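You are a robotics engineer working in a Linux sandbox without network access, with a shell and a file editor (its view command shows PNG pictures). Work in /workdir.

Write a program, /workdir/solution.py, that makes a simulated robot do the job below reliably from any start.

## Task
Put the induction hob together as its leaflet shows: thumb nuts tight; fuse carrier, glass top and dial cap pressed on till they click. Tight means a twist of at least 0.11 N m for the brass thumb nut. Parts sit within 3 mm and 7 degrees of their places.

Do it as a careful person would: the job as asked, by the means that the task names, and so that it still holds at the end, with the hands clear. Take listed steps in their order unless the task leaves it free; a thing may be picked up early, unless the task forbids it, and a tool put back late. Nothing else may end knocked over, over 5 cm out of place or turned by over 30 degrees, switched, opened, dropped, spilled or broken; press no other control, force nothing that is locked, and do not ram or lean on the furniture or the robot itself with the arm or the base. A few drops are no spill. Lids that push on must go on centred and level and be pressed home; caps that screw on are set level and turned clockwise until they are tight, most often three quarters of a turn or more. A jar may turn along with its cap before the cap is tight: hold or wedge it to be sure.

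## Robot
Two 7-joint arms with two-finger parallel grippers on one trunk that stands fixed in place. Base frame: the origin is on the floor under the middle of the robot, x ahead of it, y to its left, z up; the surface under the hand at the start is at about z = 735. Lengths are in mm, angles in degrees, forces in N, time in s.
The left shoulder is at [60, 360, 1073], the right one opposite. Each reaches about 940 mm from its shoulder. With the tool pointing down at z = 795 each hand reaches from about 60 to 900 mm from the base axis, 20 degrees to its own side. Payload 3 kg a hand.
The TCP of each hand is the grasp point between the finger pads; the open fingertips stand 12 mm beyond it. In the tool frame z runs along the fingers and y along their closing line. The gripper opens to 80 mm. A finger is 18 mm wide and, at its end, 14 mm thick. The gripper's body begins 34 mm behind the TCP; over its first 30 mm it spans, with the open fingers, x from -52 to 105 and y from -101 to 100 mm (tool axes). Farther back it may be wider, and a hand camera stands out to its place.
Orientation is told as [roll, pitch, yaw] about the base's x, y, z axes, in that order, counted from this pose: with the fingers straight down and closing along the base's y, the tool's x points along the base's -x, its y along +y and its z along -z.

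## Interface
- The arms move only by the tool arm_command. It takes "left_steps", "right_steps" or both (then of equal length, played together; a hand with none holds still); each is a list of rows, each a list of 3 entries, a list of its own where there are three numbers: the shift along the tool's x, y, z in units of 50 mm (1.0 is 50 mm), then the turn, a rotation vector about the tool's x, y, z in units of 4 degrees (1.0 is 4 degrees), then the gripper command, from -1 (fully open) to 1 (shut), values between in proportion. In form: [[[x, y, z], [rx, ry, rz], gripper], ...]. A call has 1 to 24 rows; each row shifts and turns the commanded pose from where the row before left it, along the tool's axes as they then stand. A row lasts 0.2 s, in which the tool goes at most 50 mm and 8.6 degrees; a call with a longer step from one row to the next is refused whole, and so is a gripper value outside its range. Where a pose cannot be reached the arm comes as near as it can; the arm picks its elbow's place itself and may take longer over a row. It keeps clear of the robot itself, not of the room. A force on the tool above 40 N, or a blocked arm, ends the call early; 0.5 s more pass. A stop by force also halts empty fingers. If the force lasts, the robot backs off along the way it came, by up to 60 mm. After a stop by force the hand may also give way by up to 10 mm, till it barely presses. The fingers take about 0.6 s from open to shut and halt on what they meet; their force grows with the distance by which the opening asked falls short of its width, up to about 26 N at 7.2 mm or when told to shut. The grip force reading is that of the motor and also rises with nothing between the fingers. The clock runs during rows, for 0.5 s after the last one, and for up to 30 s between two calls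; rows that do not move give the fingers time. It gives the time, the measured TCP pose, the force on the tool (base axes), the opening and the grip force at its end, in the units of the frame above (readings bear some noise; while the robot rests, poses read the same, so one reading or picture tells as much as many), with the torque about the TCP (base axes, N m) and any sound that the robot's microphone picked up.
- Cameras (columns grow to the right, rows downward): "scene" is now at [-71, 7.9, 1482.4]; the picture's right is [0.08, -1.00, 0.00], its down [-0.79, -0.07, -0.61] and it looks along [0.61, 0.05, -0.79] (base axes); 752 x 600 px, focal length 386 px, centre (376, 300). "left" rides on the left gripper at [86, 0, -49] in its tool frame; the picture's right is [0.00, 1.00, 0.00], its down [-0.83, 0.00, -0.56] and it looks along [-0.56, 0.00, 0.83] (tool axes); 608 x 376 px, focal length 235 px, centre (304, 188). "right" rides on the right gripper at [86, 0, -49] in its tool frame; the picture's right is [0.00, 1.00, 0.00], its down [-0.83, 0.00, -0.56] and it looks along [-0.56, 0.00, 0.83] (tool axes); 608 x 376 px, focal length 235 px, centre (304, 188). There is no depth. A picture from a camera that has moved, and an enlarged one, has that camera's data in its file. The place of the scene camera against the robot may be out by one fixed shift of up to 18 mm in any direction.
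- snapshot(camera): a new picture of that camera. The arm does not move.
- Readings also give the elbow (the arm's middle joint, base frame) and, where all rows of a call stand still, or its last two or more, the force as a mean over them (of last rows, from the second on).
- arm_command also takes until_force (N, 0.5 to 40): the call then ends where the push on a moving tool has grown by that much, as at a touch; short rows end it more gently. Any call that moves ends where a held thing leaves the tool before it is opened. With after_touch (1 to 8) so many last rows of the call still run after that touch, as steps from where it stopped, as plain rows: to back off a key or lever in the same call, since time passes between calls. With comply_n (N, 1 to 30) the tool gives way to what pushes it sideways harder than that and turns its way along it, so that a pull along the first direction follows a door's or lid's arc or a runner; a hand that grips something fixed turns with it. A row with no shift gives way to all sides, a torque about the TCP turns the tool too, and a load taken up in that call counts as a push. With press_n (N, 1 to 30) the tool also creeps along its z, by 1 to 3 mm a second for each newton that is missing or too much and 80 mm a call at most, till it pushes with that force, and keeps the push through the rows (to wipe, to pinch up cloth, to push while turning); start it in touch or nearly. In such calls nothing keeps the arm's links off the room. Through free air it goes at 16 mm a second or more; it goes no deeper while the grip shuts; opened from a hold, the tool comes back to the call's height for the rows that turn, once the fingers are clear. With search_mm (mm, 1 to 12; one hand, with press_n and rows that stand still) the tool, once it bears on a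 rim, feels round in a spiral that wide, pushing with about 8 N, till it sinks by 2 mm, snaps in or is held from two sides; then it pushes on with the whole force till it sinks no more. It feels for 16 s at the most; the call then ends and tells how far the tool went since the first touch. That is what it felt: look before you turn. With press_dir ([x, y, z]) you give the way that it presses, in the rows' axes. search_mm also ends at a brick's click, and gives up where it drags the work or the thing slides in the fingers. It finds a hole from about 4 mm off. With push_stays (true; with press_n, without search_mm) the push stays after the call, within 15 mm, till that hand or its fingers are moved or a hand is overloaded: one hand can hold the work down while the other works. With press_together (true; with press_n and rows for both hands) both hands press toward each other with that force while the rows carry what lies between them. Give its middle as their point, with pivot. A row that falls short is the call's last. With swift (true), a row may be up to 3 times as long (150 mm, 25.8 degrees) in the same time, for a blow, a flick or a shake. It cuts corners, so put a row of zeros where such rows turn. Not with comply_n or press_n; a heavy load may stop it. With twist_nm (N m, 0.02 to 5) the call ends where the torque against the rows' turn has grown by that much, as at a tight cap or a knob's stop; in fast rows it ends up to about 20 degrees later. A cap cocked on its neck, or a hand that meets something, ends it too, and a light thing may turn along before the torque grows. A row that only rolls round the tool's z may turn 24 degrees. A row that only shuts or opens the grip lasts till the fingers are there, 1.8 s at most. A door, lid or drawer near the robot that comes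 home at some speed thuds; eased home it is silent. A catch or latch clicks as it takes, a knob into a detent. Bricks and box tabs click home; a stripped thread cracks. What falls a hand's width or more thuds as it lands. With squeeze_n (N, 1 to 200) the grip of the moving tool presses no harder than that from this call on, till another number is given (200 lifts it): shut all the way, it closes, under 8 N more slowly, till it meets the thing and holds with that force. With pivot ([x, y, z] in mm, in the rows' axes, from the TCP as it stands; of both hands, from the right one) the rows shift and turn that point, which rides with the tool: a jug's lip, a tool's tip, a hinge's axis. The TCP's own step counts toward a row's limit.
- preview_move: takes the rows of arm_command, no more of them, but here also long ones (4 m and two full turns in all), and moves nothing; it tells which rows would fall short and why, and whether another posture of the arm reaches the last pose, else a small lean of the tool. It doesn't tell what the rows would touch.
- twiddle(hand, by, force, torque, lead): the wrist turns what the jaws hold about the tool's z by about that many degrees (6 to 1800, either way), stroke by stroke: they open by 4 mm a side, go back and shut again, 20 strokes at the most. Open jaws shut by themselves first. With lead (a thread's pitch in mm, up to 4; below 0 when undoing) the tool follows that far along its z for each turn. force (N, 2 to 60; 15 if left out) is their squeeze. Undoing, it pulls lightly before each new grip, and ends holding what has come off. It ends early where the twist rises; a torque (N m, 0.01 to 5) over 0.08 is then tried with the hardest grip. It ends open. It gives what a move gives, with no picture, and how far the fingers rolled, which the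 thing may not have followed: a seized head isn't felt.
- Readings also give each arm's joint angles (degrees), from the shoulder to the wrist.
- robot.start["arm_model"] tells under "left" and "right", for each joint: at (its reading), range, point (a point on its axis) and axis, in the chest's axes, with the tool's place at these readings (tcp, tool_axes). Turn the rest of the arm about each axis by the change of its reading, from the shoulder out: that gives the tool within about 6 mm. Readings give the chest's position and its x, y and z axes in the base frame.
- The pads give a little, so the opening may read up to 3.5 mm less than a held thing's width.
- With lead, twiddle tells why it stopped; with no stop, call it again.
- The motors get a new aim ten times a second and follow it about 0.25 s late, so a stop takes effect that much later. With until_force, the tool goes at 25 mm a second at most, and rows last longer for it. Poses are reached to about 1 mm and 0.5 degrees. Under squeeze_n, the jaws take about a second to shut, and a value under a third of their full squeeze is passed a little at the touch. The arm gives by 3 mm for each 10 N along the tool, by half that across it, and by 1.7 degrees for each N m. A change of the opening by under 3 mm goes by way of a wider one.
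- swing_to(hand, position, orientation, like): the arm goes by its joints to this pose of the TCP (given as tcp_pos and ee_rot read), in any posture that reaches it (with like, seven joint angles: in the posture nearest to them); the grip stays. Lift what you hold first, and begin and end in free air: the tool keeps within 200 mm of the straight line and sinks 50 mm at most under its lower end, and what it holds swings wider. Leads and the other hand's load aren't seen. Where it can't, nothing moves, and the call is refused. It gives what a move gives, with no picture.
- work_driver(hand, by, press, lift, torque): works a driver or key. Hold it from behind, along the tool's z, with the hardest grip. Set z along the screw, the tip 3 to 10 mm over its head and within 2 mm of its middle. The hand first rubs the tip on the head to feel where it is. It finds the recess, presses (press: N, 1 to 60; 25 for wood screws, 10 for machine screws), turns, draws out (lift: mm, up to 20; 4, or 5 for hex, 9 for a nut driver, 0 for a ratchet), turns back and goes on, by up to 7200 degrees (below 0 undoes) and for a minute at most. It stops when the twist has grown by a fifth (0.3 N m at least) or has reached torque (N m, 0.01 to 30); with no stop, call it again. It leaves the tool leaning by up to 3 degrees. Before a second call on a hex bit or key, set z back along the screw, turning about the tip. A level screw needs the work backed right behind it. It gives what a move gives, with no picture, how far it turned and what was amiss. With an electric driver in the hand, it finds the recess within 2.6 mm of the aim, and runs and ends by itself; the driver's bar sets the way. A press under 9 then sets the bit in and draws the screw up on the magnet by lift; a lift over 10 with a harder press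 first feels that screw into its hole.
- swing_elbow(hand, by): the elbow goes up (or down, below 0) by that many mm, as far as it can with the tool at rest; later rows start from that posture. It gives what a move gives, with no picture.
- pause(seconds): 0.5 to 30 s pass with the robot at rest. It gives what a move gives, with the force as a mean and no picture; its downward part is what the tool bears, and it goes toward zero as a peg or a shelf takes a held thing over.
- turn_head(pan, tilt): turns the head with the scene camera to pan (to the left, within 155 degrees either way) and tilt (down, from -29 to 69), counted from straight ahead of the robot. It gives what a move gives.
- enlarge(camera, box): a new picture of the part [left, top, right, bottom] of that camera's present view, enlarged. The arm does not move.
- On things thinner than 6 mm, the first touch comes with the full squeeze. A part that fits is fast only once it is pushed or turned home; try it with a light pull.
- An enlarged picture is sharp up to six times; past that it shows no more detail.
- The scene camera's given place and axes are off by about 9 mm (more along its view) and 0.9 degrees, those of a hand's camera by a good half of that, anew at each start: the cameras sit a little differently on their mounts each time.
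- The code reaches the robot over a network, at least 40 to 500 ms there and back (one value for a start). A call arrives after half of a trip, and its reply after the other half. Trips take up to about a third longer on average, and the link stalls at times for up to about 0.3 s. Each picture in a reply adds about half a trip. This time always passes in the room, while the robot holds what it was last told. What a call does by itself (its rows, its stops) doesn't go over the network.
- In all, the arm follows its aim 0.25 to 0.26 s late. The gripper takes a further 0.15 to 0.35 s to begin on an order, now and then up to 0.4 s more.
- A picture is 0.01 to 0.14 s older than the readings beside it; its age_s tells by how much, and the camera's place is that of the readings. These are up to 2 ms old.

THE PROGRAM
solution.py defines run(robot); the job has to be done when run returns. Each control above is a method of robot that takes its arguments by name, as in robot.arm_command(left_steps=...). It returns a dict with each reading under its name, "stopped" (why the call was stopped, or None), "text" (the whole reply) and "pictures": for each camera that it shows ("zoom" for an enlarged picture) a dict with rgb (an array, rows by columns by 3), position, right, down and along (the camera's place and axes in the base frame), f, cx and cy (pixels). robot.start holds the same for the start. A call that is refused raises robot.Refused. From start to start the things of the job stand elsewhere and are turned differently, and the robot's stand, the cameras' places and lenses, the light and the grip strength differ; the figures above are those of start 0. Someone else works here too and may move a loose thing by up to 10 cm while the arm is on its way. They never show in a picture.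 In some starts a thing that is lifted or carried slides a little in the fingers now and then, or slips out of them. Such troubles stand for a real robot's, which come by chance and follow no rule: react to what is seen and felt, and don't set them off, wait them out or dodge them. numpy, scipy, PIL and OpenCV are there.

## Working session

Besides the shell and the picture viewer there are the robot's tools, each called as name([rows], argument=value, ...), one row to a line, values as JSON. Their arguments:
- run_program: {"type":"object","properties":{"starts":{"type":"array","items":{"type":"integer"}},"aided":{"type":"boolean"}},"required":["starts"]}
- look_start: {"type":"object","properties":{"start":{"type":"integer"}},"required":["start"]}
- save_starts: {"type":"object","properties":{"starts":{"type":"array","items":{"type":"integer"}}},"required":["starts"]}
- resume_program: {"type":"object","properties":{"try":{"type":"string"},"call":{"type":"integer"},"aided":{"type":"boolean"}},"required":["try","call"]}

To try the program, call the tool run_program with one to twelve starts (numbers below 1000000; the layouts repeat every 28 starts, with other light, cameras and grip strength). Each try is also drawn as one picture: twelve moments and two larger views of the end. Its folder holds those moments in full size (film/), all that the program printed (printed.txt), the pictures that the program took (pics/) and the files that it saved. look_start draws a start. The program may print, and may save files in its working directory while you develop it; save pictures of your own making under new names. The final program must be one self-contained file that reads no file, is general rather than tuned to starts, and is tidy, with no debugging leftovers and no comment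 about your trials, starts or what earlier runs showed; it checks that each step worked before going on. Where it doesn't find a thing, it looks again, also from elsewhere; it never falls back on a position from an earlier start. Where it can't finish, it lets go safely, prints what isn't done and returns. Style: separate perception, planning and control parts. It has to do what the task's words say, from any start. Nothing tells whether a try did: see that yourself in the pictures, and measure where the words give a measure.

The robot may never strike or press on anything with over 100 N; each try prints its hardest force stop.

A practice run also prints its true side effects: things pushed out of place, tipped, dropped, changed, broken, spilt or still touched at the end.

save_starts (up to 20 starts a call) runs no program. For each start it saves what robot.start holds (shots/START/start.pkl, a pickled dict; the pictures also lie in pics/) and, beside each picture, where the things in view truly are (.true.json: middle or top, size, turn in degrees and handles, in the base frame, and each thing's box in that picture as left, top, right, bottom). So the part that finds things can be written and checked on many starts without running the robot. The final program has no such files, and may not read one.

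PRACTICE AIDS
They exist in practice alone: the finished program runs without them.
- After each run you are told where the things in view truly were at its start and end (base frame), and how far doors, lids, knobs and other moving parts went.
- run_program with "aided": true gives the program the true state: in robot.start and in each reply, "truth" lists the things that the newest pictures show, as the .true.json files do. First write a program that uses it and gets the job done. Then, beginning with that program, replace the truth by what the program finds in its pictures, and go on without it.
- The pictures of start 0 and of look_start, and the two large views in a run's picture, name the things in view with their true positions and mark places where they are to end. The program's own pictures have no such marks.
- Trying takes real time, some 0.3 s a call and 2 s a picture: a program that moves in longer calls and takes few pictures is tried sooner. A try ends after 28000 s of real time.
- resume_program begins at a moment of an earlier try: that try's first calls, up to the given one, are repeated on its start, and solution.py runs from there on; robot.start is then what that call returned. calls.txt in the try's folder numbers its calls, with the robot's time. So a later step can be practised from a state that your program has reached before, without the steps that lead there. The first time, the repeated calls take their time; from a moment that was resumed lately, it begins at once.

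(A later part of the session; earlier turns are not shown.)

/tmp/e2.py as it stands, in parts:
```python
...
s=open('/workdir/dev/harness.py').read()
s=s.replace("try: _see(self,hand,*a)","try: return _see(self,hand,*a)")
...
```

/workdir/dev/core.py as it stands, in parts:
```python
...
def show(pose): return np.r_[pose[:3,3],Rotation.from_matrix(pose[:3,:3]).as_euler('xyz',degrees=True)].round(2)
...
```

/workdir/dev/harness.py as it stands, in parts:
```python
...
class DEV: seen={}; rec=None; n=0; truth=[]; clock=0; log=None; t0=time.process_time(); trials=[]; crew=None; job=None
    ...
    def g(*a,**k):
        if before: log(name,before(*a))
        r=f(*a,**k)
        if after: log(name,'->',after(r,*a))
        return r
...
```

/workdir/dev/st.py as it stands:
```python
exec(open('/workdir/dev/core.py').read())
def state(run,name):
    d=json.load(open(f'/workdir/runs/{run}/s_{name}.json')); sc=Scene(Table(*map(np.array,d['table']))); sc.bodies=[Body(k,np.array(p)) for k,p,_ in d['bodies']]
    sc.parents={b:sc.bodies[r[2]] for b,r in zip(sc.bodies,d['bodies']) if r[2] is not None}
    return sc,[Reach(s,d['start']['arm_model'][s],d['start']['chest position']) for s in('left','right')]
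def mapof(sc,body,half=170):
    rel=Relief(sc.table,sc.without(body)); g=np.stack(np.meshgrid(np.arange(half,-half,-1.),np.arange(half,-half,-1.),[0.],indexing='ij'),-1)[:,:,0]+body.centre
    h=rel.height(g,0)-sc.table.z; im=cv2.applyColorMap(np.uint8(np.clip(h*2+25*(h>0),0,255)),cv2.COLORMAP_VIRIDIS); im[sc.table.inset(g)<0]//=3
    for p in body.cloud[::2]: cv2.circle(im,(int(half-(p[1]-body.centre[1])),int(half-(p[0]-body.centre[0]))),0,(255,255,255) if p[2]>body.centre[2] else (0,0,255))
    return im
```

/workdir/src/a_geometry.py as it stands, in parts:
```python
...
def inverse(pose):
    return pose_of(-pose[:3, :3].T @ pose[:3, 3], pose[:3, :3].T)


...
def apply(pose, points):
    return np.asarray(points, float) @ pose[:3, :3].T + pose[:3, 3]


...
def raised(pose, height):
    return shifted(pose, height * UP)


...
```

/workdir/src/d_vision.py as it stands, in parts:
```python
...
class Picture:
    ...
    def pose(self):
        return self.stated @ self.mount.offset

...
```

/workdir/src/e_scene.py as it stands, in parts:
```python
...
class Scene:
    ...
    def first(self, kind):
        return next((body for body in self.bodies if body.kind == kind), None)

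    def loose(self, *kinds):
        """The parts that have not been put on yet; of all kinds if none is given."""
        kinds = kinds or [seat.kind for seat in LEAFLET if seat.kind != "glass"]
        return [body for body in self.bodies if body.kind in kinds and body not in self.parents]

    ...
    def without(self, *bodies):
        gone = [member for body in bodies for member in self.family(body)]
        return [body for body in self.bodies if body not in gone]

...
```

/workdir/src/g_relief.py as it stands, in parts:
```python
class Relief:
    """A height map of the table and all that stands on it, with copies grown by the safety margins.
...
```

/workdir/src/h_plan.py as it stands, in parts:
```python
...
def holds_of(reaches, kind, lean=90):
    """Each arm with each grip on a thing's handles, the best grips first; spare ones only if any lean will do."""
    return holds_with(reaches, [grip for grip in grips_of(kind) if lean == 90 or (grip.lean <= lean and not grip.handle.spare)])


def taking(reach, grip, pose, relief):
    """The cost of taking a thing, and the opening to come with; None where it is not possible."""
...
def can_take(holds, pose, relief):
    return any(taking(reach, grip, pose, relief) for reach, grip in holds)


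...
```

```bash
cd /workdir && cat src/g_relief.py; sed -n 1,215p src/h_plan.py
```

```text
class Relief:
    """A height map of the table and all that stands on it, with copies grown by the safety margins.

    What lies round the table is not known: the hands stay high there, and never pass its far edge.
    Cover is the height up to which things not yet seen may stand on it.
    """
    MARGINS = (1, 3, 6, 14)
    OVERHANG = 160

    def __init__(self, table, bodies, cover=0.0):
        self.table, self.bodies = table, list(bodies)
        half = table.half + self.OVERHANG + 20
        self.to_cells = pose_of((*half, 0)) @ inverse(table.pose)
        self.tenths = np.full(np.int32(2 * half), 20000, np.int16)
        self._fill(table.outline(200, far=-5), table.z + max(cover, 110))
        self._fill(table.outline(self.OVERHANG, far=-5), table.z + cover)
        for top, points in sorted((prism for body in bodies for prism in self._prisms(body)), key=lambda p: p[0]):
            self._fill(points, top)
        self._grown = {0: self.tenths}

    @staticmethod
    def _prisms(body):
        for solid in body.shape.bulk:
            corners = apply(body.pose, solid.corners)
            if np.ptp(corners[:, 2]) < 60 or solid.round:
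                yield corners[:, 2].max(), corners
            else:
                points = apply(body.pose, np.vstack([solid.corners, solid.edges(2.0)[0]]))
                for z in np.arange(corners[:, 2].min(), corners[:, 2].max(), 4):
                    yield z + 4, points[np.abs(points[:, 2] - z - 2) < 3.5]

    def _fill(self, points, top):
        fill(self.tenths, apply(self.to_cells, points)[:, 1::-1], round(10 * (top - self.table.z)))

    def height(self, points, margin):
        if margin not in self._grown:
            kernel = cv2.getStructuringElement(cv2.MORPH_ELLIPSE if margin < 8 else cv2.MORPH_RECT, (2 * margin + 1,) * 2)
            self._grown[margin] = cv2.dilate(self.tenths, kernel)
        cells = np.clip(np.round(apply(self.to_cells, points)[..., :2]).astype(int), 0, np.subtract(self.tenths.shape, 1))
        return self.table.z + self._grown[margin][cells[..., 0], cells[..., 1]] / 10

    def headroom(self, points, margin):
        return float((points[:, 2] - self.height(points, margin)).min())

    def room(self, points, below=0.5):
        """The widest margin that the points keep to all sides; 0 where they would touch."""
        kept = 0
        for margin in self.MARGINS:
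            if self.headroom(points, margin) < below:
                break
            kept = margin
        return kept


def arm_points(tool, posture, rolled=0):
    """Points under the wrist and the forearm, which bulges along the wrist's axis; the wrist may be rolled round the tool."""
    wrist = apply(tool @ flat_pose(0, 0, 0, rolled) @ inverse(tool), posture.wrist)
    flange, bulge = apply(tool, (0, 0, -150)), 80 * unit(np.cross(tool[:3, 2], wrist - tool[:3, 3]))
    forearm = np.linspace(wrist, posture.elbow, 6)
    centres = np.vstack([flange, apply(tool, (0, 0, -207)), forearm, forearm[:2] + bulge, forearm[:2] - bulge])
    ball = np.array([heading(a) * np.cos(dip) - np.sin(dip) * UP for a in range(0, 360, 30) for dip in (0, 0.8)] + [-UP])
    return (centres[:, None] + 62 * ball).reshape(-1, 3)


@dataclass
class Stance:
    """A hand at a pose that it reaches without touching anything, and what that costs in risk."""
    tool: np.ndarray
    posture: Posture
    cost: float


def stance(reach, tool, opening, relief):
    """Judges a pose of a hand, for which the arm may pick a somewhat other posture; None where it is not possible."""
    span = reach.span(tool[:3, 3])
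    near = min(span + 85, reach.span(apply(tool, (0, 0, -207))))
    if near < 288 or span > 915 or any(distance(tool, bar) < 50 and angle_between(tool, bar) < 25 for bar in reach.barred):
        return None
    room = relief.room(apply(tool, hand_points(round(opening))))
    posture = reach.solve(tool) if room else None
    if posture is None or posture.slack < 2:
        return None
    rolls, least = ((-22, 22), -22) if posture.joints[5] > 8 else ((-60, -30, 30, 60), 0)
    planned, *others = (relief.headroom(arm_points(tool, posture, rolled), 14) for rolled in (0, *rolls))
    if planned < 0 or min(others) < least:
        return None
    return Stance(tool, posture, posture.strain + 2.0 / room + max(0.0, 340 - near) / 30 + max(0.0, 15 - min(others)) / 25)


def arms_apart(one, other):
    lines = [np.vstack([np.linspace(s.tool[:3, 3], s.posture.wrist, 4), np.linspace(s.posture.wrist, s.posture.elbow, 6)])
             for s in (one, other)]
    return np.linalg.norm(lines[0][:, None] - lines[1], axis=-1).min() > 190


CRADLE_OPENING = 50
RIMS = {"glass": 31.0, "base": 44.0}


def cradle(half, corner, rotation, height):
    """The tool's pose, in a box's frame, at which its open pads straddle a corner down to that height."""
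    pads = sorted((np.array(list(itertools.product((-9, 9), (side * CRADLE_OPENING / 2,), (-6.2, 11.8)))) @ rotation.T
                   for side in (1, -1)), key=lambda pad: -corner[0] * pad[:, 0].mean())
    x, y = (corner[k] * (half[k] - (corner[k] * pads[k][:, k]).min()) for k in (0, 1))
    tips = [pads[k][(corner[k] * pads[k][:, k] + 0.01 * pads[k][:, 2]).argmin(), 2] for k in (0, 1)]
    return pose_of((x, y, height - np.mean(tips)), rotation)


def plan_cradles(reaches, kind, poses, relief):
    """The cheapest two grips, at opposite corners, that hold the glass or the base at all the poses: (cost, grips) or None."""
    half, rim = SHAPES[kind].high, RIMS[kind]

    def options(reach, corner):
        corners = [apply(pose, np.multiply(corner + (0,), half)) for pose in poses]
        farthest = int(np.argmax([reach.span(point) for point in corners]))
        if reach.span(corners[farthest]) > 895:
            return None
        outward = bearing(corners[farthest] - reach.shoulder) - yaw_of(poses[farthest])
        inward = bearing(corner) + 180
        found = []
        ways = (outward, outward + wrap(inward - outward) / 2)
        for depth, camera, lean, towards in itertools.product((20, 11.5), (0, 180), (0, 9, 18, 27), ways):
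            cost = lean / 25 + camera / 120 + (20 - depth) / 10
            if any(option[0] < cost + 0.4 for option in found):
                continue
            off = np.radians(towards - inward)
            if (lean == 0 and towards != outward) or lean * abs(np.sin(off)) > 15 or lean * np.cos(off) < -7:
                continue
            leaning = turn("z", towards) @ turn("y", -lean) @ turn("z", -towards)
            grip = cradle(half, corner, leaning @ turn("z", inward + camera) @ TOOL_DOWN, rim - depth)
            stances = []
            for pose in poses:
                wide = stance(reach, shifted(pose @ grip, -6 * pose[:3, :3] @ heading(inward)), CRADLE_OPENING, relief)
                tight = wide and reach.solve(pose @ grip)
                if not tight or tight.slack < 4:
                    break
                stances.append(replace(wide, cost=wide.cost + max(0.0, tight.strain - wide.posture.strain)))
            else:
                if np.ptp([s.posture.joints[6] for s in stances]) < 170:
                    found.append((max(s.cost for s in stances) + cost, grip, stances))
        return min(found, key=lambda option: option[0], default=None)

    plans = []
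    for corner in itertools.product((1, -1), repeat=2):
        left = options(reaches[0], corner)
        right = left and options(reaches[1], (-corner[0], -corner[1]))
        if right and all(map(arms_apart, left[2], right[2])):
            plans.append((left[0] + right[0], (left[1], right[1])))
    return min(plans, key=lambda plan: plan[0], default=None)


@dataclass(eq=False)
class Grip:
    """A tool pose in the frame of the thing that it holds.

    A thin thing may be met askew: the fingers turn it into line as they shut.
    """
    tool: np.ndarray
    handle: Handle
    skew: float = 0.0
    cost: float = 0.0

    @property
    def lean(self):
        return round(180 - tilt_of(self.tool))

    @property
    def entry(self):
        """The tool's pose before the fingers shut."""
        middle = pose_of((self.handle.x, self.handle.y, 0))
        return middle @ flat_pose(0, 0, 0, self.skew) @ inverse(middle) @ self.tool

    def opening(self, margin, skewed=True):
        skew = np.radians(abs(self.skew) * skewed)
        return min(80.0, self.handle.width / np.cos(skew) + 28 * np.tan(skew) + 2 * margin)


PAD = np.array([(x, 0, z) for x in spaced(-9, 9, 1) for z in spaced(-6, 12.2, 1)])


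@functools.lru_cache(maxsize=None)
def grips_of(kind):
    """All grips on a thing's handles, with the tool leaning about its closing line; the best first."""
    found = []
    for rank, handle in enumerate(HANDLES[kind]):
        all_round = [angle for angle in range(0, 360, 10) if bool(angle % 30) == handle.spare]
        bearings = all_round if handle.closing is None else (handle.closing, handle.closing + 180)
        skews = (0, 22, -22, 44, -44) if handle.width < 5 and kind != "base" else (0,)
        for closing, lean, skew in itertools.product(bearings, (0, 10, -10, 19, -19, 28, -28, 38, 47), skews):
            rotation = turn("z", closing - 90) @ turn("y", lean) @ TOOL_DOWN
            pad = PAD @ rotation.T
            height = handle.tips - pad[:, 2].min() + 0.5
            middle = pad[pad[:, 2] + height < handle.top].mean(0)
            cost = 0.25 * rank + 2 * handle.spare + abs(lean) / (30 if handle.closing is not None else 18) + abs(skew) / 15
            grip = Grip(pose_of((handle.x - middle[0], handle.y - middle[1], height), rotation), handle, skew, cost)
            if SHAPES[kind].gap(apply(grip.entry, hand_points(round(grip.opening(2))))).min() > 0:
                found.append(grip)
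    return sorted(found, key=lambda grip: grip.cost)


def holds_with(reaches, grips):
    return [(reach, grip) for grip in grips for reach in reaches]


def holds_of(reaches, kind, lean=90):
    """Each arm with each grip on a thing's handles, the best grips first; spare ones only if any lean will do."""
    return holds_with(reaches, [grip for grip in grips_of(kind) if lean == 90 or (grip.lean <= lean and not grip.handle.spare)])


def taking(reach, grip, pose, relief):
    """The cost of taking a thing, and the opening to come with; None where it is not possible."""
    for margin, cost in ((6, 0), (3, 0.4)):
        found = stance(reach, pose @ grip.entry, grip.opening(margin), relief)
        if found:
            return found.cost + cost + 2 * abs(found.tool[2, 1]), grip.opening(margin)
    return None


def setting(reach, grip, goals, relief):
    """The cost of setting a thing down at the easiest of the goals, and that goal; None where it is not possible."""
    options = []
    for goal in goals:
        tool, opening = raised(goal, grip.handle.short) @ grip.tool, grip.opening(2, False)
        found = stance(reach, tool, opening, relief)
        if found and (not grip.handle.retreat or stance(reach, tool @ pose_of(-grip.handle.retreat * UP), opening, relief)):
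            middle, eye = apply(goal, (grip.handle.x, grip.handle.y, grip.handle.tips)), apply(found.tool, CAMERA_IN_TOOL[:3, 3])
            blind = relief.headroom(np.linspace(middle, eye + 20 * UP, 60)[5:], 1) < 0
            options += [(found.cost + 0.8 * blind, goal)] * (grip.lean < 20 or tipped(goal) or not blind)
    return min(options, key=lambda option: option[0], default=None)


def can_take(holds, pose, relief):
    return any(taking(reach, grip, pose, relief) for reach, grip in holds)


@dataclass
class Carry:
    """One hand takes a thing with one grip and sets it down at a goal."""
    reach: Reach
    grip: Grip
    goal: np.ndarray
    cost: float


def plan_carry(holds, pose, goals, relief, later=None):
    """The cheapest carry from a pose (None for a thing in hand) to one of the goals; later is the relief there."""
    best = None
    for reach, grip in holds:
        if best and grip.cost + 0.4 > best.cost:
            break
        taken = (0.0,) if pose is None else taking(reach, grip, pose, relief)
        there = taken and setting(reach, grip, goals, later or relief)
        if there and (best is None or grip.cost + taken[0] + there[0] < best.cost):
            best = Carry(reach, grip, there[1], grip.cost + taken[0] + there[0])
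    return best


def onward(holds, goals, relief):
    """The best of the holds with which a thing can be set down at one of the goals."""
    return list(itertools.islice((hold for hold in holds if setting(*hold, goals, relief)), 30))


def slides():
    """Ways in which a load may have slid and turned between the pads, the likeliest first."""
    ways = ((0, 2.5, 0), (0, 5.5, 0), (3, 0, 0), (3, 3.5, 0), (0, -3, 0), (0, 8.5, 0), (3, 7, 0), (6, 2, 0),
            (0, 1, 10), (0, 5, 10), (0, 2, 22), (0, 6, 22))
    return [pose_of((sign * x, 0, z), turn("y", sign * tilt)) for x, z, tilt in ways for sign in (1, -1)[:1 + bool(x or tilt)]]


def misses():
    """Offsets with which to try a seat, should the part not go in where it was seen."""
    return [0 * UP] * 2 + [heading(angle) for angle in range(45, 360, 90)]


TIPS = np.array(list(itertools.product((-9, 9), (-14, 14), (12.2,))))  # the corners of the shut fingers' ends


def plan_shove(reaches, body, relief, others, wanted):
    """A push with shut fingers that slides a thing to a wanted pose: the arm, its first pose and the shift, or None.

    Others is the relief without the thing.
    """
    cloud, options = body.cloud, []
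    for angle in range(0, 360, 10):
        way, local = heading(angle), (cloud - body.centre) @ turn("z", angle)
        behind = body.centre + (local[np.abs(local[:, 1]) < 18, 0].min() - 6) * way
        starts = []
        for reach, roll, lean in itertools.product(reaches, (0, 180, 90, 270), (0, 20, -20, 38, -38)):
            rotation = turn("z", angle + roll) @ turn("y", lean) @ TOOL_DOWN
            tips = TIPS @ rotation.T
            place = behind - tips.mean(0) - np.ptp(tips @ way) / 2 * way
            found = stance(reach, pose_of((*place[:2], cloud[:, 2].min() + 1.3 - tips[:, 2].min()), rotation), 0, relief)
            starts += [(found.cost + abs(lean) / 30, reach, found.tool)] if found else []
        welcome = 0
        for length in range(15, 180, 15):
            moved = cloud[::3] + length * way
            starts = [start for start in starts if stance(start[1], shifted(start[2], (length + 6) * way), 0, others)]
            if not starts or others.headroom(moved, 1) < -3 or others.table.inset(moved).min() < 15:
                break
            welcome = (welcome + 1) * wanted(shifted(body.pose, length * way))
            if welcome > 1:
                cost, reach, tool = min(starts, key=lambda start: start[0])
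                options.append((cost + length / 50, reach, tool, (length + 6) * way))
                break
    return min(options, key=lambda option: option[0])[1:] if options else None


def plan_press(reaches, body, relief, present=None):
    """An arm and a pose at which its shut fingers touch the top of a thing; None if there is none."""
    handle = HANDLES[body.kind][0]
    point, options = apply(body.pose, (handle.x, handle.y, handle.top)), []
    for reach, roll, lean in itertools.product(reaches, range(0, 360, 30), (0, 12, 24)):
        outward = bearing(point - reach.shoulder)
        rotation = turn("z", outward) @ turn("y", -lean) @ turn("z", yaw_of(body.pose) + roll - outward) @ TOOL_DOWN
        tips = TIPS @ rotation.T
        tool = pose_of(point - tips[tips[:, 2] < tips[:, 2].min() + 1].mean(0), rotation)
        found = stance(reach, raised(tool, 3 + body.shape.radius * np.radians(tilt_of(body.pose))), 0, relief)
        if found:
            away = 0 if present is None else distance(tool, present) / 200 + angle_between(tool, present) / 200
            options.append((found.cost + lean / 10 + away, reach, tool))
    return min(options, key=lambda option: option[0])[1:] if options else None


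def free_poses(hull, relief, yaws, price, apart=35):
    """Poses on the table at which a hull has room, in the order of their price and their room."""
    table = relief.table
    spots = table.grid(12, 20)
    clear = cv2.distanceTransform(np.uint8(relief.tenths <= 0), cv2.DIST_L2, 5)
    hull = hull[ConvexHull(hull[:, :2]).vertices] * (1, 1, 0)
    rim = np.linspace(hull, np.roll(hull, 1, 0), 1 + 48 // len(hull), endpoint=False).reshape(-1, 3)
    foot = np.vstack([rim, 0.8 * rim, 0.6 * rim, 0.35 * rim[::2], 0 * rim[:1]])
    rooms = []
    for yaw in yaws:
        points = spots[:, None] + foot @ turn("z", yaw).T
        cells = np.clip(np.round(apply(relief.to_cells, points)[..., :2]).astype(int), 0, np.subtract(clear.shape, 1))
        rooms.append(np.minimum(clear[cells[..., 0], cells[..., 1]], 2 * table.inset(points)).min(1))
    rooms = np.array(rooms)
    costs = np.where(rooms > 8, 30 / np.maximum(rooms, 1) + price(spots), np.inf)
    given = [[] for _ in yaws]
    for row, column in zip(*np.unravel_index(np.argsort(costs, axis=None), costs.shape)):
        if costs[row, column] == np.inf:
            return
        if all(np.linalg.norm(spots[column] - other) > apart for other in given[row]):
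            given[row].append(spots[column])
            yield flat_pose(*spots[column], yaws[row])


def spans_of(reaches, spots):
    return np.array([np.linalg.norm((spots - reach.shoulder)[:, :2], axis=1) for reach in reaches])


def plan_staging(kind, holds, pose, relief, later, onward, attitude=np.eye(3)):
    """A carry to a free place on the table from where one of the onward holds can take the thing."""
    if pose is not None:
        holds = list(itertools.islice((hold for hold in holds if taking(*hold, pose, relief)), 10))

    def price(spots):
        spans = [spans_of({reach for reach, _ in group}, spots).min(0) for group in (holds, onward)]
        return sum(np.maximum(np.abs(span - 560) - 140, 0) / 60 for span in spans) + 40 / later.table.inset(spots).clip(1)

    lying, carries = pose_of((0, 0, -(SHAPES[kind].hull @ attitude[2]).min()), attitude), []
    yaws = range(0, 360, 90 if SYMMETRY.get(kind) == 0 and attitude[2, 2] == 1 else 30)
    hull = np.vstack([apply(one, SHAPES[kind].hull) for one in (lying, settled(kind, lying, 0))])
    places = free_poses(hull, later, yaws, price) if holds and onward else ()
```

```bash
cd /workdir && python3 - <<'E'
import cv2,glob,numpy as np
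P='/workdir/runs/033_start144/pics/'
ims=[cv2.resize(cv2.imread(P+n),(608,376)) for n in('720_right.png','721_zoom.png')]
o=cv2.imread(sorted(glob.glob('/workdir/runs/033_start144/f0668*'))[0])
cv2.imwrite('/workdir/tmp/b144.png',np.vstack([np.hstack(ims),o]))
E
cat > tmp/s144.py <<'E'
exec(open('/workdir/dev/st.py').read())
sc,R=state('033_start144','give'); s=sc.first('sensor'); r=sc.first('rack'); print(show(s.pose),show(r.pose),apply(inverse(r.pose),s.pose[:3,3]))
rel=Relief(sc.table,sc.without(s))
for dz in (-1,0,.5,1,2,3):
    H=[(re.sign,g.lean) for re,g in holds_of(R,'sensor') if taking(re,g,raised(s.pose,dz),rel)]; print(dz,len(H),H[:5])
for b in sc.loose(): print(b.kind,show(b.pose),can_take(holds_of(R,b.kind),b.pose,Relief(sc.table,sc.without(b))))
E
python3 tmp/s144.py; grep -h -B1 "grasp sensor" runs/0[23]*/log.txt | grep "fit sensor" | awk '$9<-1' | cut -c1-120 | tail -12; grep -h -B1 "grasp sink" runs/03*/log.txt | grep "fit sink" | cut -c1-120 | tail -14
```

```text
[593.37 -98.75 735.25  -0.    -0.    -0.  ] [631.9  -59.28 735.03   0.    -0.    46.49] [-55.16   0.77   0.23]
-1 0 []
0 0 []
0.5 66 [(-1, 0), (1, 0), (-1, 10), (1, 10), (-1, 10)]
1 66 [(-1, 0), (1, 0), (-1, 10), (1, 10), (-1, 10)]
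2 70 [(-1, 0), (1, 0), (-1, 10), (1, 10), (-1, 10)]
3 72 [(-1, 0), (1, 0), (-1, 0), (1, 0), (-1, 10)]
key board [ 714.14 -230.23  735.03   -0.      0.    141.27] True
display [ 873.09 -288.88  735.04   -0.      0.    137.41] True
nut [484.11 268.75 735.04  -0.    -0.    -0.  ] True
cap [387.63 190.77 735.04  -0.     0.    -0.  ] True
nut [ 758.24 -327.25  735.03    0.      0.    180.  ] True
sensor [593.37 -98.75 735.25  -0.    -0.    -0.  ] False
nut [ 736.96  536.81  735.03   -0.      0.   -179.95] True
[672 938s]   fit sensor 0.91 d -1.8 1.7 -2.2 -0.0 0.0 0.0
[851 1281s]   fit sensor 0.84 d -0.7 1.1 -2.1 0.0 0.0 0.0
[629 986s]   fit sensor 0.91 d -1.0 -0.8 -2.2 0.0 0.0 -0.0
[186 288s]   fit sensor 0.92/0.92 d -0.4 -0.5 -1.9 -0.0 -0.0 -0.0
[489 927s]   fit sink 0.92/0.92/..7../0.92 d 0.1 -1.3 0.3 -3.9 -0.0 0.1
[513 968s]   fit sink 0.94 d -0.4 0.1 -0.0 -0.0 0.0 0.1
[446 867s]   fit sink 0.89 d 0.0 0.1 -0.0 -0.0 -0.0 -0.1
[270 523s]   fit sink 0.93 d -0.6 0.2 -0.0 -0.0 0.0 0.1
[509 966s]   fit sink 0.93/0.93/..7../0.94 d -0.3 0.1 0.9 -0.1 -0.2 0.0
[534 1006s]   fit sink 0.94 d -0.4 -0.1 -0.0 0.0 0.0 -0.1
[439 785s]   fit sink 0.94 d -0.4 0.1 -0.0 -0.0 -0.0 0.1
[417 752s]   fit sink 0.89 d 0.0 0.5 -0.0 0.0 0.0 -0.0
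[441 792s]   fit sink 0.95 d 0.5 -0.1 -0.0 0.0 0.0 0.0
[449 906s]   fit sink 0.93/0.93/..7../0.93 d 0.6 -0.4 1.5 -0.2 0.2 0.1
[472 947s]   fit sink 0.93 d -0.0 -0.0 -0.0 0.0 -0.0 -0.0
[389 664s]   fit sink 0.94 d 0.5 0.1 -0.0 -0.0 0.0 -0.0
[461 761s]   fit sink 0.89/0.89/..7../0.89 d -0.5 -0.4 1.1 0.3 -0.1 0.1
[485 796s]   fit sink 0.87 d -0.3 -0.0 -0.0 -0.0 0.0 -0.0
```

View /workdir/tmp/b144.png

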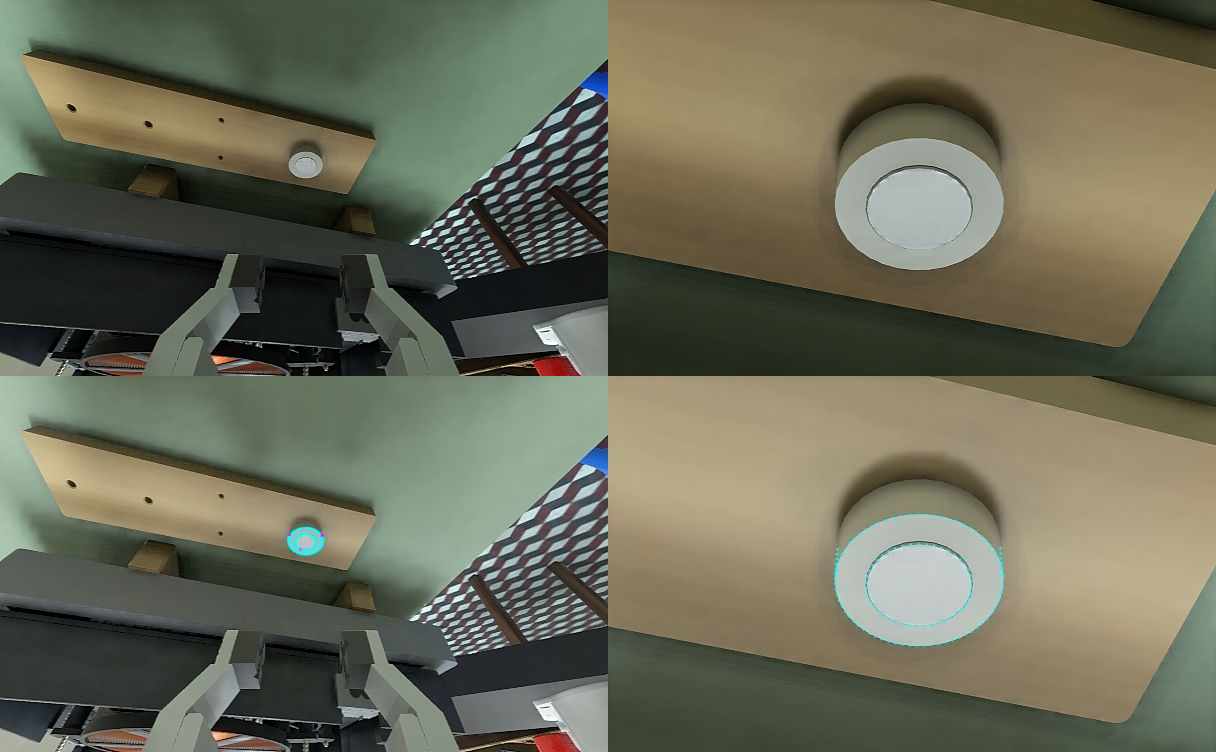

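```bash
cd /workdir && sed -n 150,160p runs/033_start142/log.txt | cut -c1-260; grep -n "heard" runs/033_start143/log.txt | cut -c1-200; sed -n 1,152p runs/033_start143/log.txt | grep -v "  \. \|held\|fit " | cut -c1-130; cat dev/rp.py; grep -n -A48 "^def plan_route" src/h_plan.py
```

```text
[281 391s] mount -> None
[285 396s]   fit bracket 0.93/0.93 d -0.7 0.4 -0.2 -0.0 0.0 0.0
[285 396s]   fit bracket 0.93 d -0.1 -0.0 -0.0 -0.0 0.0 -0.0
[285 396s] grasp bracket right lean 0 skew 0 handle 34 open 46 
[288 400s]   . arm_c ('until_force', 6) r z 750.6 F [-0.3, -2.0, 1.0] w 45.5 
[289 400s]   . arm_c ('until_force', 6) r z 748.4 F [0.0, 0.4, -0.8] w 45.5 
[293 403s]   held bracket 0.88 d 0.1 -0.0 0.1 0.0 0.3 -0.2 w 33.0
[294 406s]   . arm_c r z 883.5 F [-0.3, -1.4, 0.7] w 0.0 stopped in row 9 (right hand): the held thing left the tool; the commanded pose is now the measured one heard: thud, thud
[294 406s] TROUBLE the bracket is not where it was @ seat:2816 bring:2788 travel:2310 play:2248 check_load:2257
[295 408s] STATE seek295
[295 408s] find_again bracket [ 738. -153.  876.]
129:[255 494s]   . arm_c r z 876.1 F [0.1, 0.9, -0.2] w 41.8  heard: thud
[16 30s]   recognise glass 5 views: glass 0.73 @502,-23
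[16 30s]   recognise base 5 views: base 0.62 @823,0
[39 91s]   recognise  5 views: key board 0.80 @416,-436, main board 0.66 @450,-285, coil 0.62 @837,-218, rack 0.31 @659,-201
[39 91s]   recognise  5 views: guide 0.81 @575,-386, bracket 0.67 @840,155, display 0.72 @338,-302, fuse 0.74 @397,164, nut 0.80 @
[43 110s]   recognise  1 views: display 0.86 @338,-302, sensor 0.45 @337,-228
[46 114s]   recognise sensor 1 views: sensor 0.96 @337,-228
[51 125s]   recognise  1 views: fuse 0.88 @396,164, inlet 0.49 @451,155
[54 128s]   recognise inlet 1 views: inlet 0.86 @450,155
[57 134s]   recognise  1 views: nut 0.93 @659,141, cap 0.62 @592,144
[60 138s]   recognise  1 views: nut 0.94 @328,92
[64 148s]   recognise  1 views: grille 0.73 @594,-337
[67 153s]   recognise  1 views: sink 0.48 @750,-122
[70 156s]   recognise  1 views: rotor 0.57 @740,-295
[73 160s]   recognise nut 1 views: 
[76 163s]   recognise nut 1 views: 
[79 167s]   recognise nut 1 views: 
[82 170s]   recognise nut 1 views: 
[85 174s]   recognise nut 1 views: 
[88 179s]   recognise nut 1 views: 
[88 179s] STATE survey
[88 179s] missing ['nut'] table 735.0224598491029 734.9736035136408 ['-5.3 -0.6 -1.1 0.3 0.4 0.1', '-4.5 -3.0 0.6 -0.1 -0.1 0.1']
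[88 179s] shift_glass 0.0
[88 179s] clear_away nut [ 174. -112.    6.]
[92 197s] grasp nut right lean 10 skew 0 handle 18 open 30 
[99 206s] set_down nut 550.2 -477.3 735.0 0.0 0.0 180.0
[113 230s] shift_glass 62.0
[113 230s] take PAIR glass 501.8 -19.8 763.0 0.0 0.0 -180.0 to 439.8 -19.8 763.0 0.0 0.0 -180.0
[146 289s]   recognise nut 1 views: nut 0.89 @627,58
[146 289s] clear_away nut [-125.  -78.    6.]
[150 303s] grasp nut right lean 10 skew 0 handle 18 open 30 
[157 312s] set_down nut 561.8 -199.8 735.0 0.0 0.0 -90.0
[170 333s] shift_glass 0.0
[170 333s] take PAIR glass 440.3 -18.5 763.0 -0.0 -0.0 -179.9 to 501.8 -19.8 763.0 0.0 0.0 -180.0
[199 386s] STATE clear
[199 386s] clear_round_glass -> []
[202 400s] grasp base right lean 19 skew 0 handle 2.6 open 15 
[209 413s] set_down base 501.6 -18.8 794.0 -0.0 -0.0 -180.0
[219 433s] STATE base
[219 433s] raise_base -> None
[223 439s] grasp guide right lean 0 skew 0 handle 4 open 16 
[249 482s] lower -> True 0.2 of 9.5 xy [0.8 0.4]
[254 486s] error -> guide 0.8 mm 0.2 deg 
[254 486s] STATE 00guid
[254 486s] mount -> None
[259 499s]   FIT-FAIL rotor 0.31/0.20 d -5.8 2.4 -0.0 0.0 -0.0 -2.2
[259 499s] TROUBLE the rotor is not where it was @ mount:3270 seat:2815 fetch:2636 take:2732 confirm:2492
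[260 503s] STATE seek260
[260 503s] find_again rotor [ 740. -295.  743.]
[263 513s]   recognise rotor 1 views: rotor 0.56 @733,-296
[263 513s] find_again -> 732.5 -296.2 735.0 0.0 0.0 39.1 
[263 513s] STATE found263
[267 524s] grasp rotor right lean 10 skew 0 handle 30 open 42 
[292 568s] lower -> True -0.0 of 13.5 xy [-0.5 -0.4]
[297 572s] error -> rotor 0.7 mm 0.8 deg 
[297 572s] STATE 01roto
[297 572s] mount -> None
[301 586s]   FIT-FAIL bracket 0.00/0.00 d 0.0 0.0 0.0 0.0 0.0 0.0
exec(open('/workdir/dev/core.py').read())
def records(run):
    files=sorted(glob.glob(f'/workdir/runs/{run}/pics/*.png'),key=lambda f:int(os.path.basename(f).split('_')[0])); first=[f for f in files if os.path.basename(f).startswith('000_')]; files=[f for f in files if f not in first]; out=[]
    for line in open(f'/workdir/runs/{run}/replies.jsonl'):
        try: name,k,r=json.loads(line)
        except Exception: break
        for c,p in r['pictures'].items():
            if name=='start': p['file']=f'/workdir/runs/{run}/pics/000_{c}.png'
            elif files: p['file']=files.pop(0)
        out.append((name,k,r))
    return out
def withrgb(p): return dict(p,rgb=cv2.imread(p['file'])[...,::-1].copy())
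class Run:
    def __init__(self,run,state='s_survey.json'):
        self.R=records(run); self.start=self.R[0][2]; self.mounts={c:Mount() for c in('left','right','scene')}; self.shots=[]; rd=self.start; f=f'/workdir/runs/{run}/{state}'
        for n,(name,k,r) in enumerate(self.R):
            n=r.get('n',n)
            if 'left_tcp_pos' in r: rd=r
            if name in('snapshot','enlarge') and 'file' in list(r['pictures'].values())[0]: self.shots.append((n,name,k['camera'],list(r['pictures'].values())[0],rd))
        if os.path.exists(f):
            self.state=d=json.load(open(f)); self.scene=sc=Scene(Table(*map(np.array,d['table']))); sc.bodies=[Body(k,np.array(p)) for k,p,_ in d['bodies']]
            sc.parents={b:sc.bodies[r[2]] for b,r in zip(sc.bodies,d['bodies']) if r[2] is not None}
            for c,h in zip(('left','right'),d['hands']): self.mounts[c].offset=np.array(h[0]); self.mounts[c].bias=np.array(h[1])*(int(run[:3])>23)
            self.truth=d['truth']
        self.reaches=[Reach(s,self.start['arm_model'][s],self.start['chest position']) for s in('left','right')] if 'arm_model' in self.start else None
    def pic(self,n):
        _,name,c,p,rd=next(s for s in self.shots if s[0]==n); q=Picture(withrgb(p),self.mounts[c]); q.n=n; q.cam=c; q.stated=shifted(q.stated,getattr(self.mounts[c],'bias',0*UP))
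        if c!='scene': q.screens=[Body('hand',q.stated@inverse(CAMERA_IN_TOOL),hand_shape(round(rd[c+'_gripper_width'])))]
        return q
    def snaps(self): return [s[0] for s in self.shots if s[1]=='snapshot']
    def zooms(self): return [s[0] for s in self.shots if s[1]=='enlarge']
    def true(self,kind): return [t for t in self.truth if NAMES.get(t['name'])==kind]
def draw(pic,bodies,others=None):
    im=gam(pic.rgb[...,::-1],.7).copy()
    for b in bodies:
        m=EdgeMatch(b,pic,bodies if others is None else others,1.0)
        if len(m.pixels):
            for q,o in zip(m.pixels,m.misses(.7)[1]>.14): cv2.circle(im,(int(q[0]*16),int(q[1]*16)),9,(255,255,0) if o else (255,0,255),-1,cv2.LINE_AA,4)
    cv2.putText(im,str(getattr(pic,'n','')),(4,16),0,.55,(0,255,255),1); return im
395:def plan_route(reach, start, joints, goal, points, relief, level=False):
396-    """Up, round the shoulder and down again, as low as the points that ride with the tool allow.
397-
398-    Gives the poses, the posture over the goal, and whether the arm can follow the poses between.
399-    """
400-    floors = [relief.headroom(apply(pose, points), 14) for pose in (start, goal)]
401-    if distance(start, goal) < 60 and angle_between(start, goal) < 20 and min(floors) > 8:
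402-        return [goal], reach.solve(goal), True
403-    for height in np.arange(min(start[2, 3], goal[2, 3]), relief.table.z + 460, 12):
404-        first, last = (raised(pose, max(0.0, height - pose[2, 3])) for pose in (start, goal))
405-        posture = reach.solve(last) if min(relief.headroom(apply(p, points), 14) for p in (first, last)) > 14 else None
406-        if posture is None:
407-            continue
408-        arc = reach.arc(first, joints, last, posture.joints, level)
409-        if all(relief.headroom(apply(pose, points), 14) > 14 for pose in arc):
410-            postures = [(pose, reach.solve(pose)) for pose in arc[::2]]
411-            if all(relief.headroom(arm_points(*pair), 14) > 0 for pair in postures if pair[1]):
412-                return [first, *arc, goal], posture, all(pair[1] for pair in postures)
413-    return None
```

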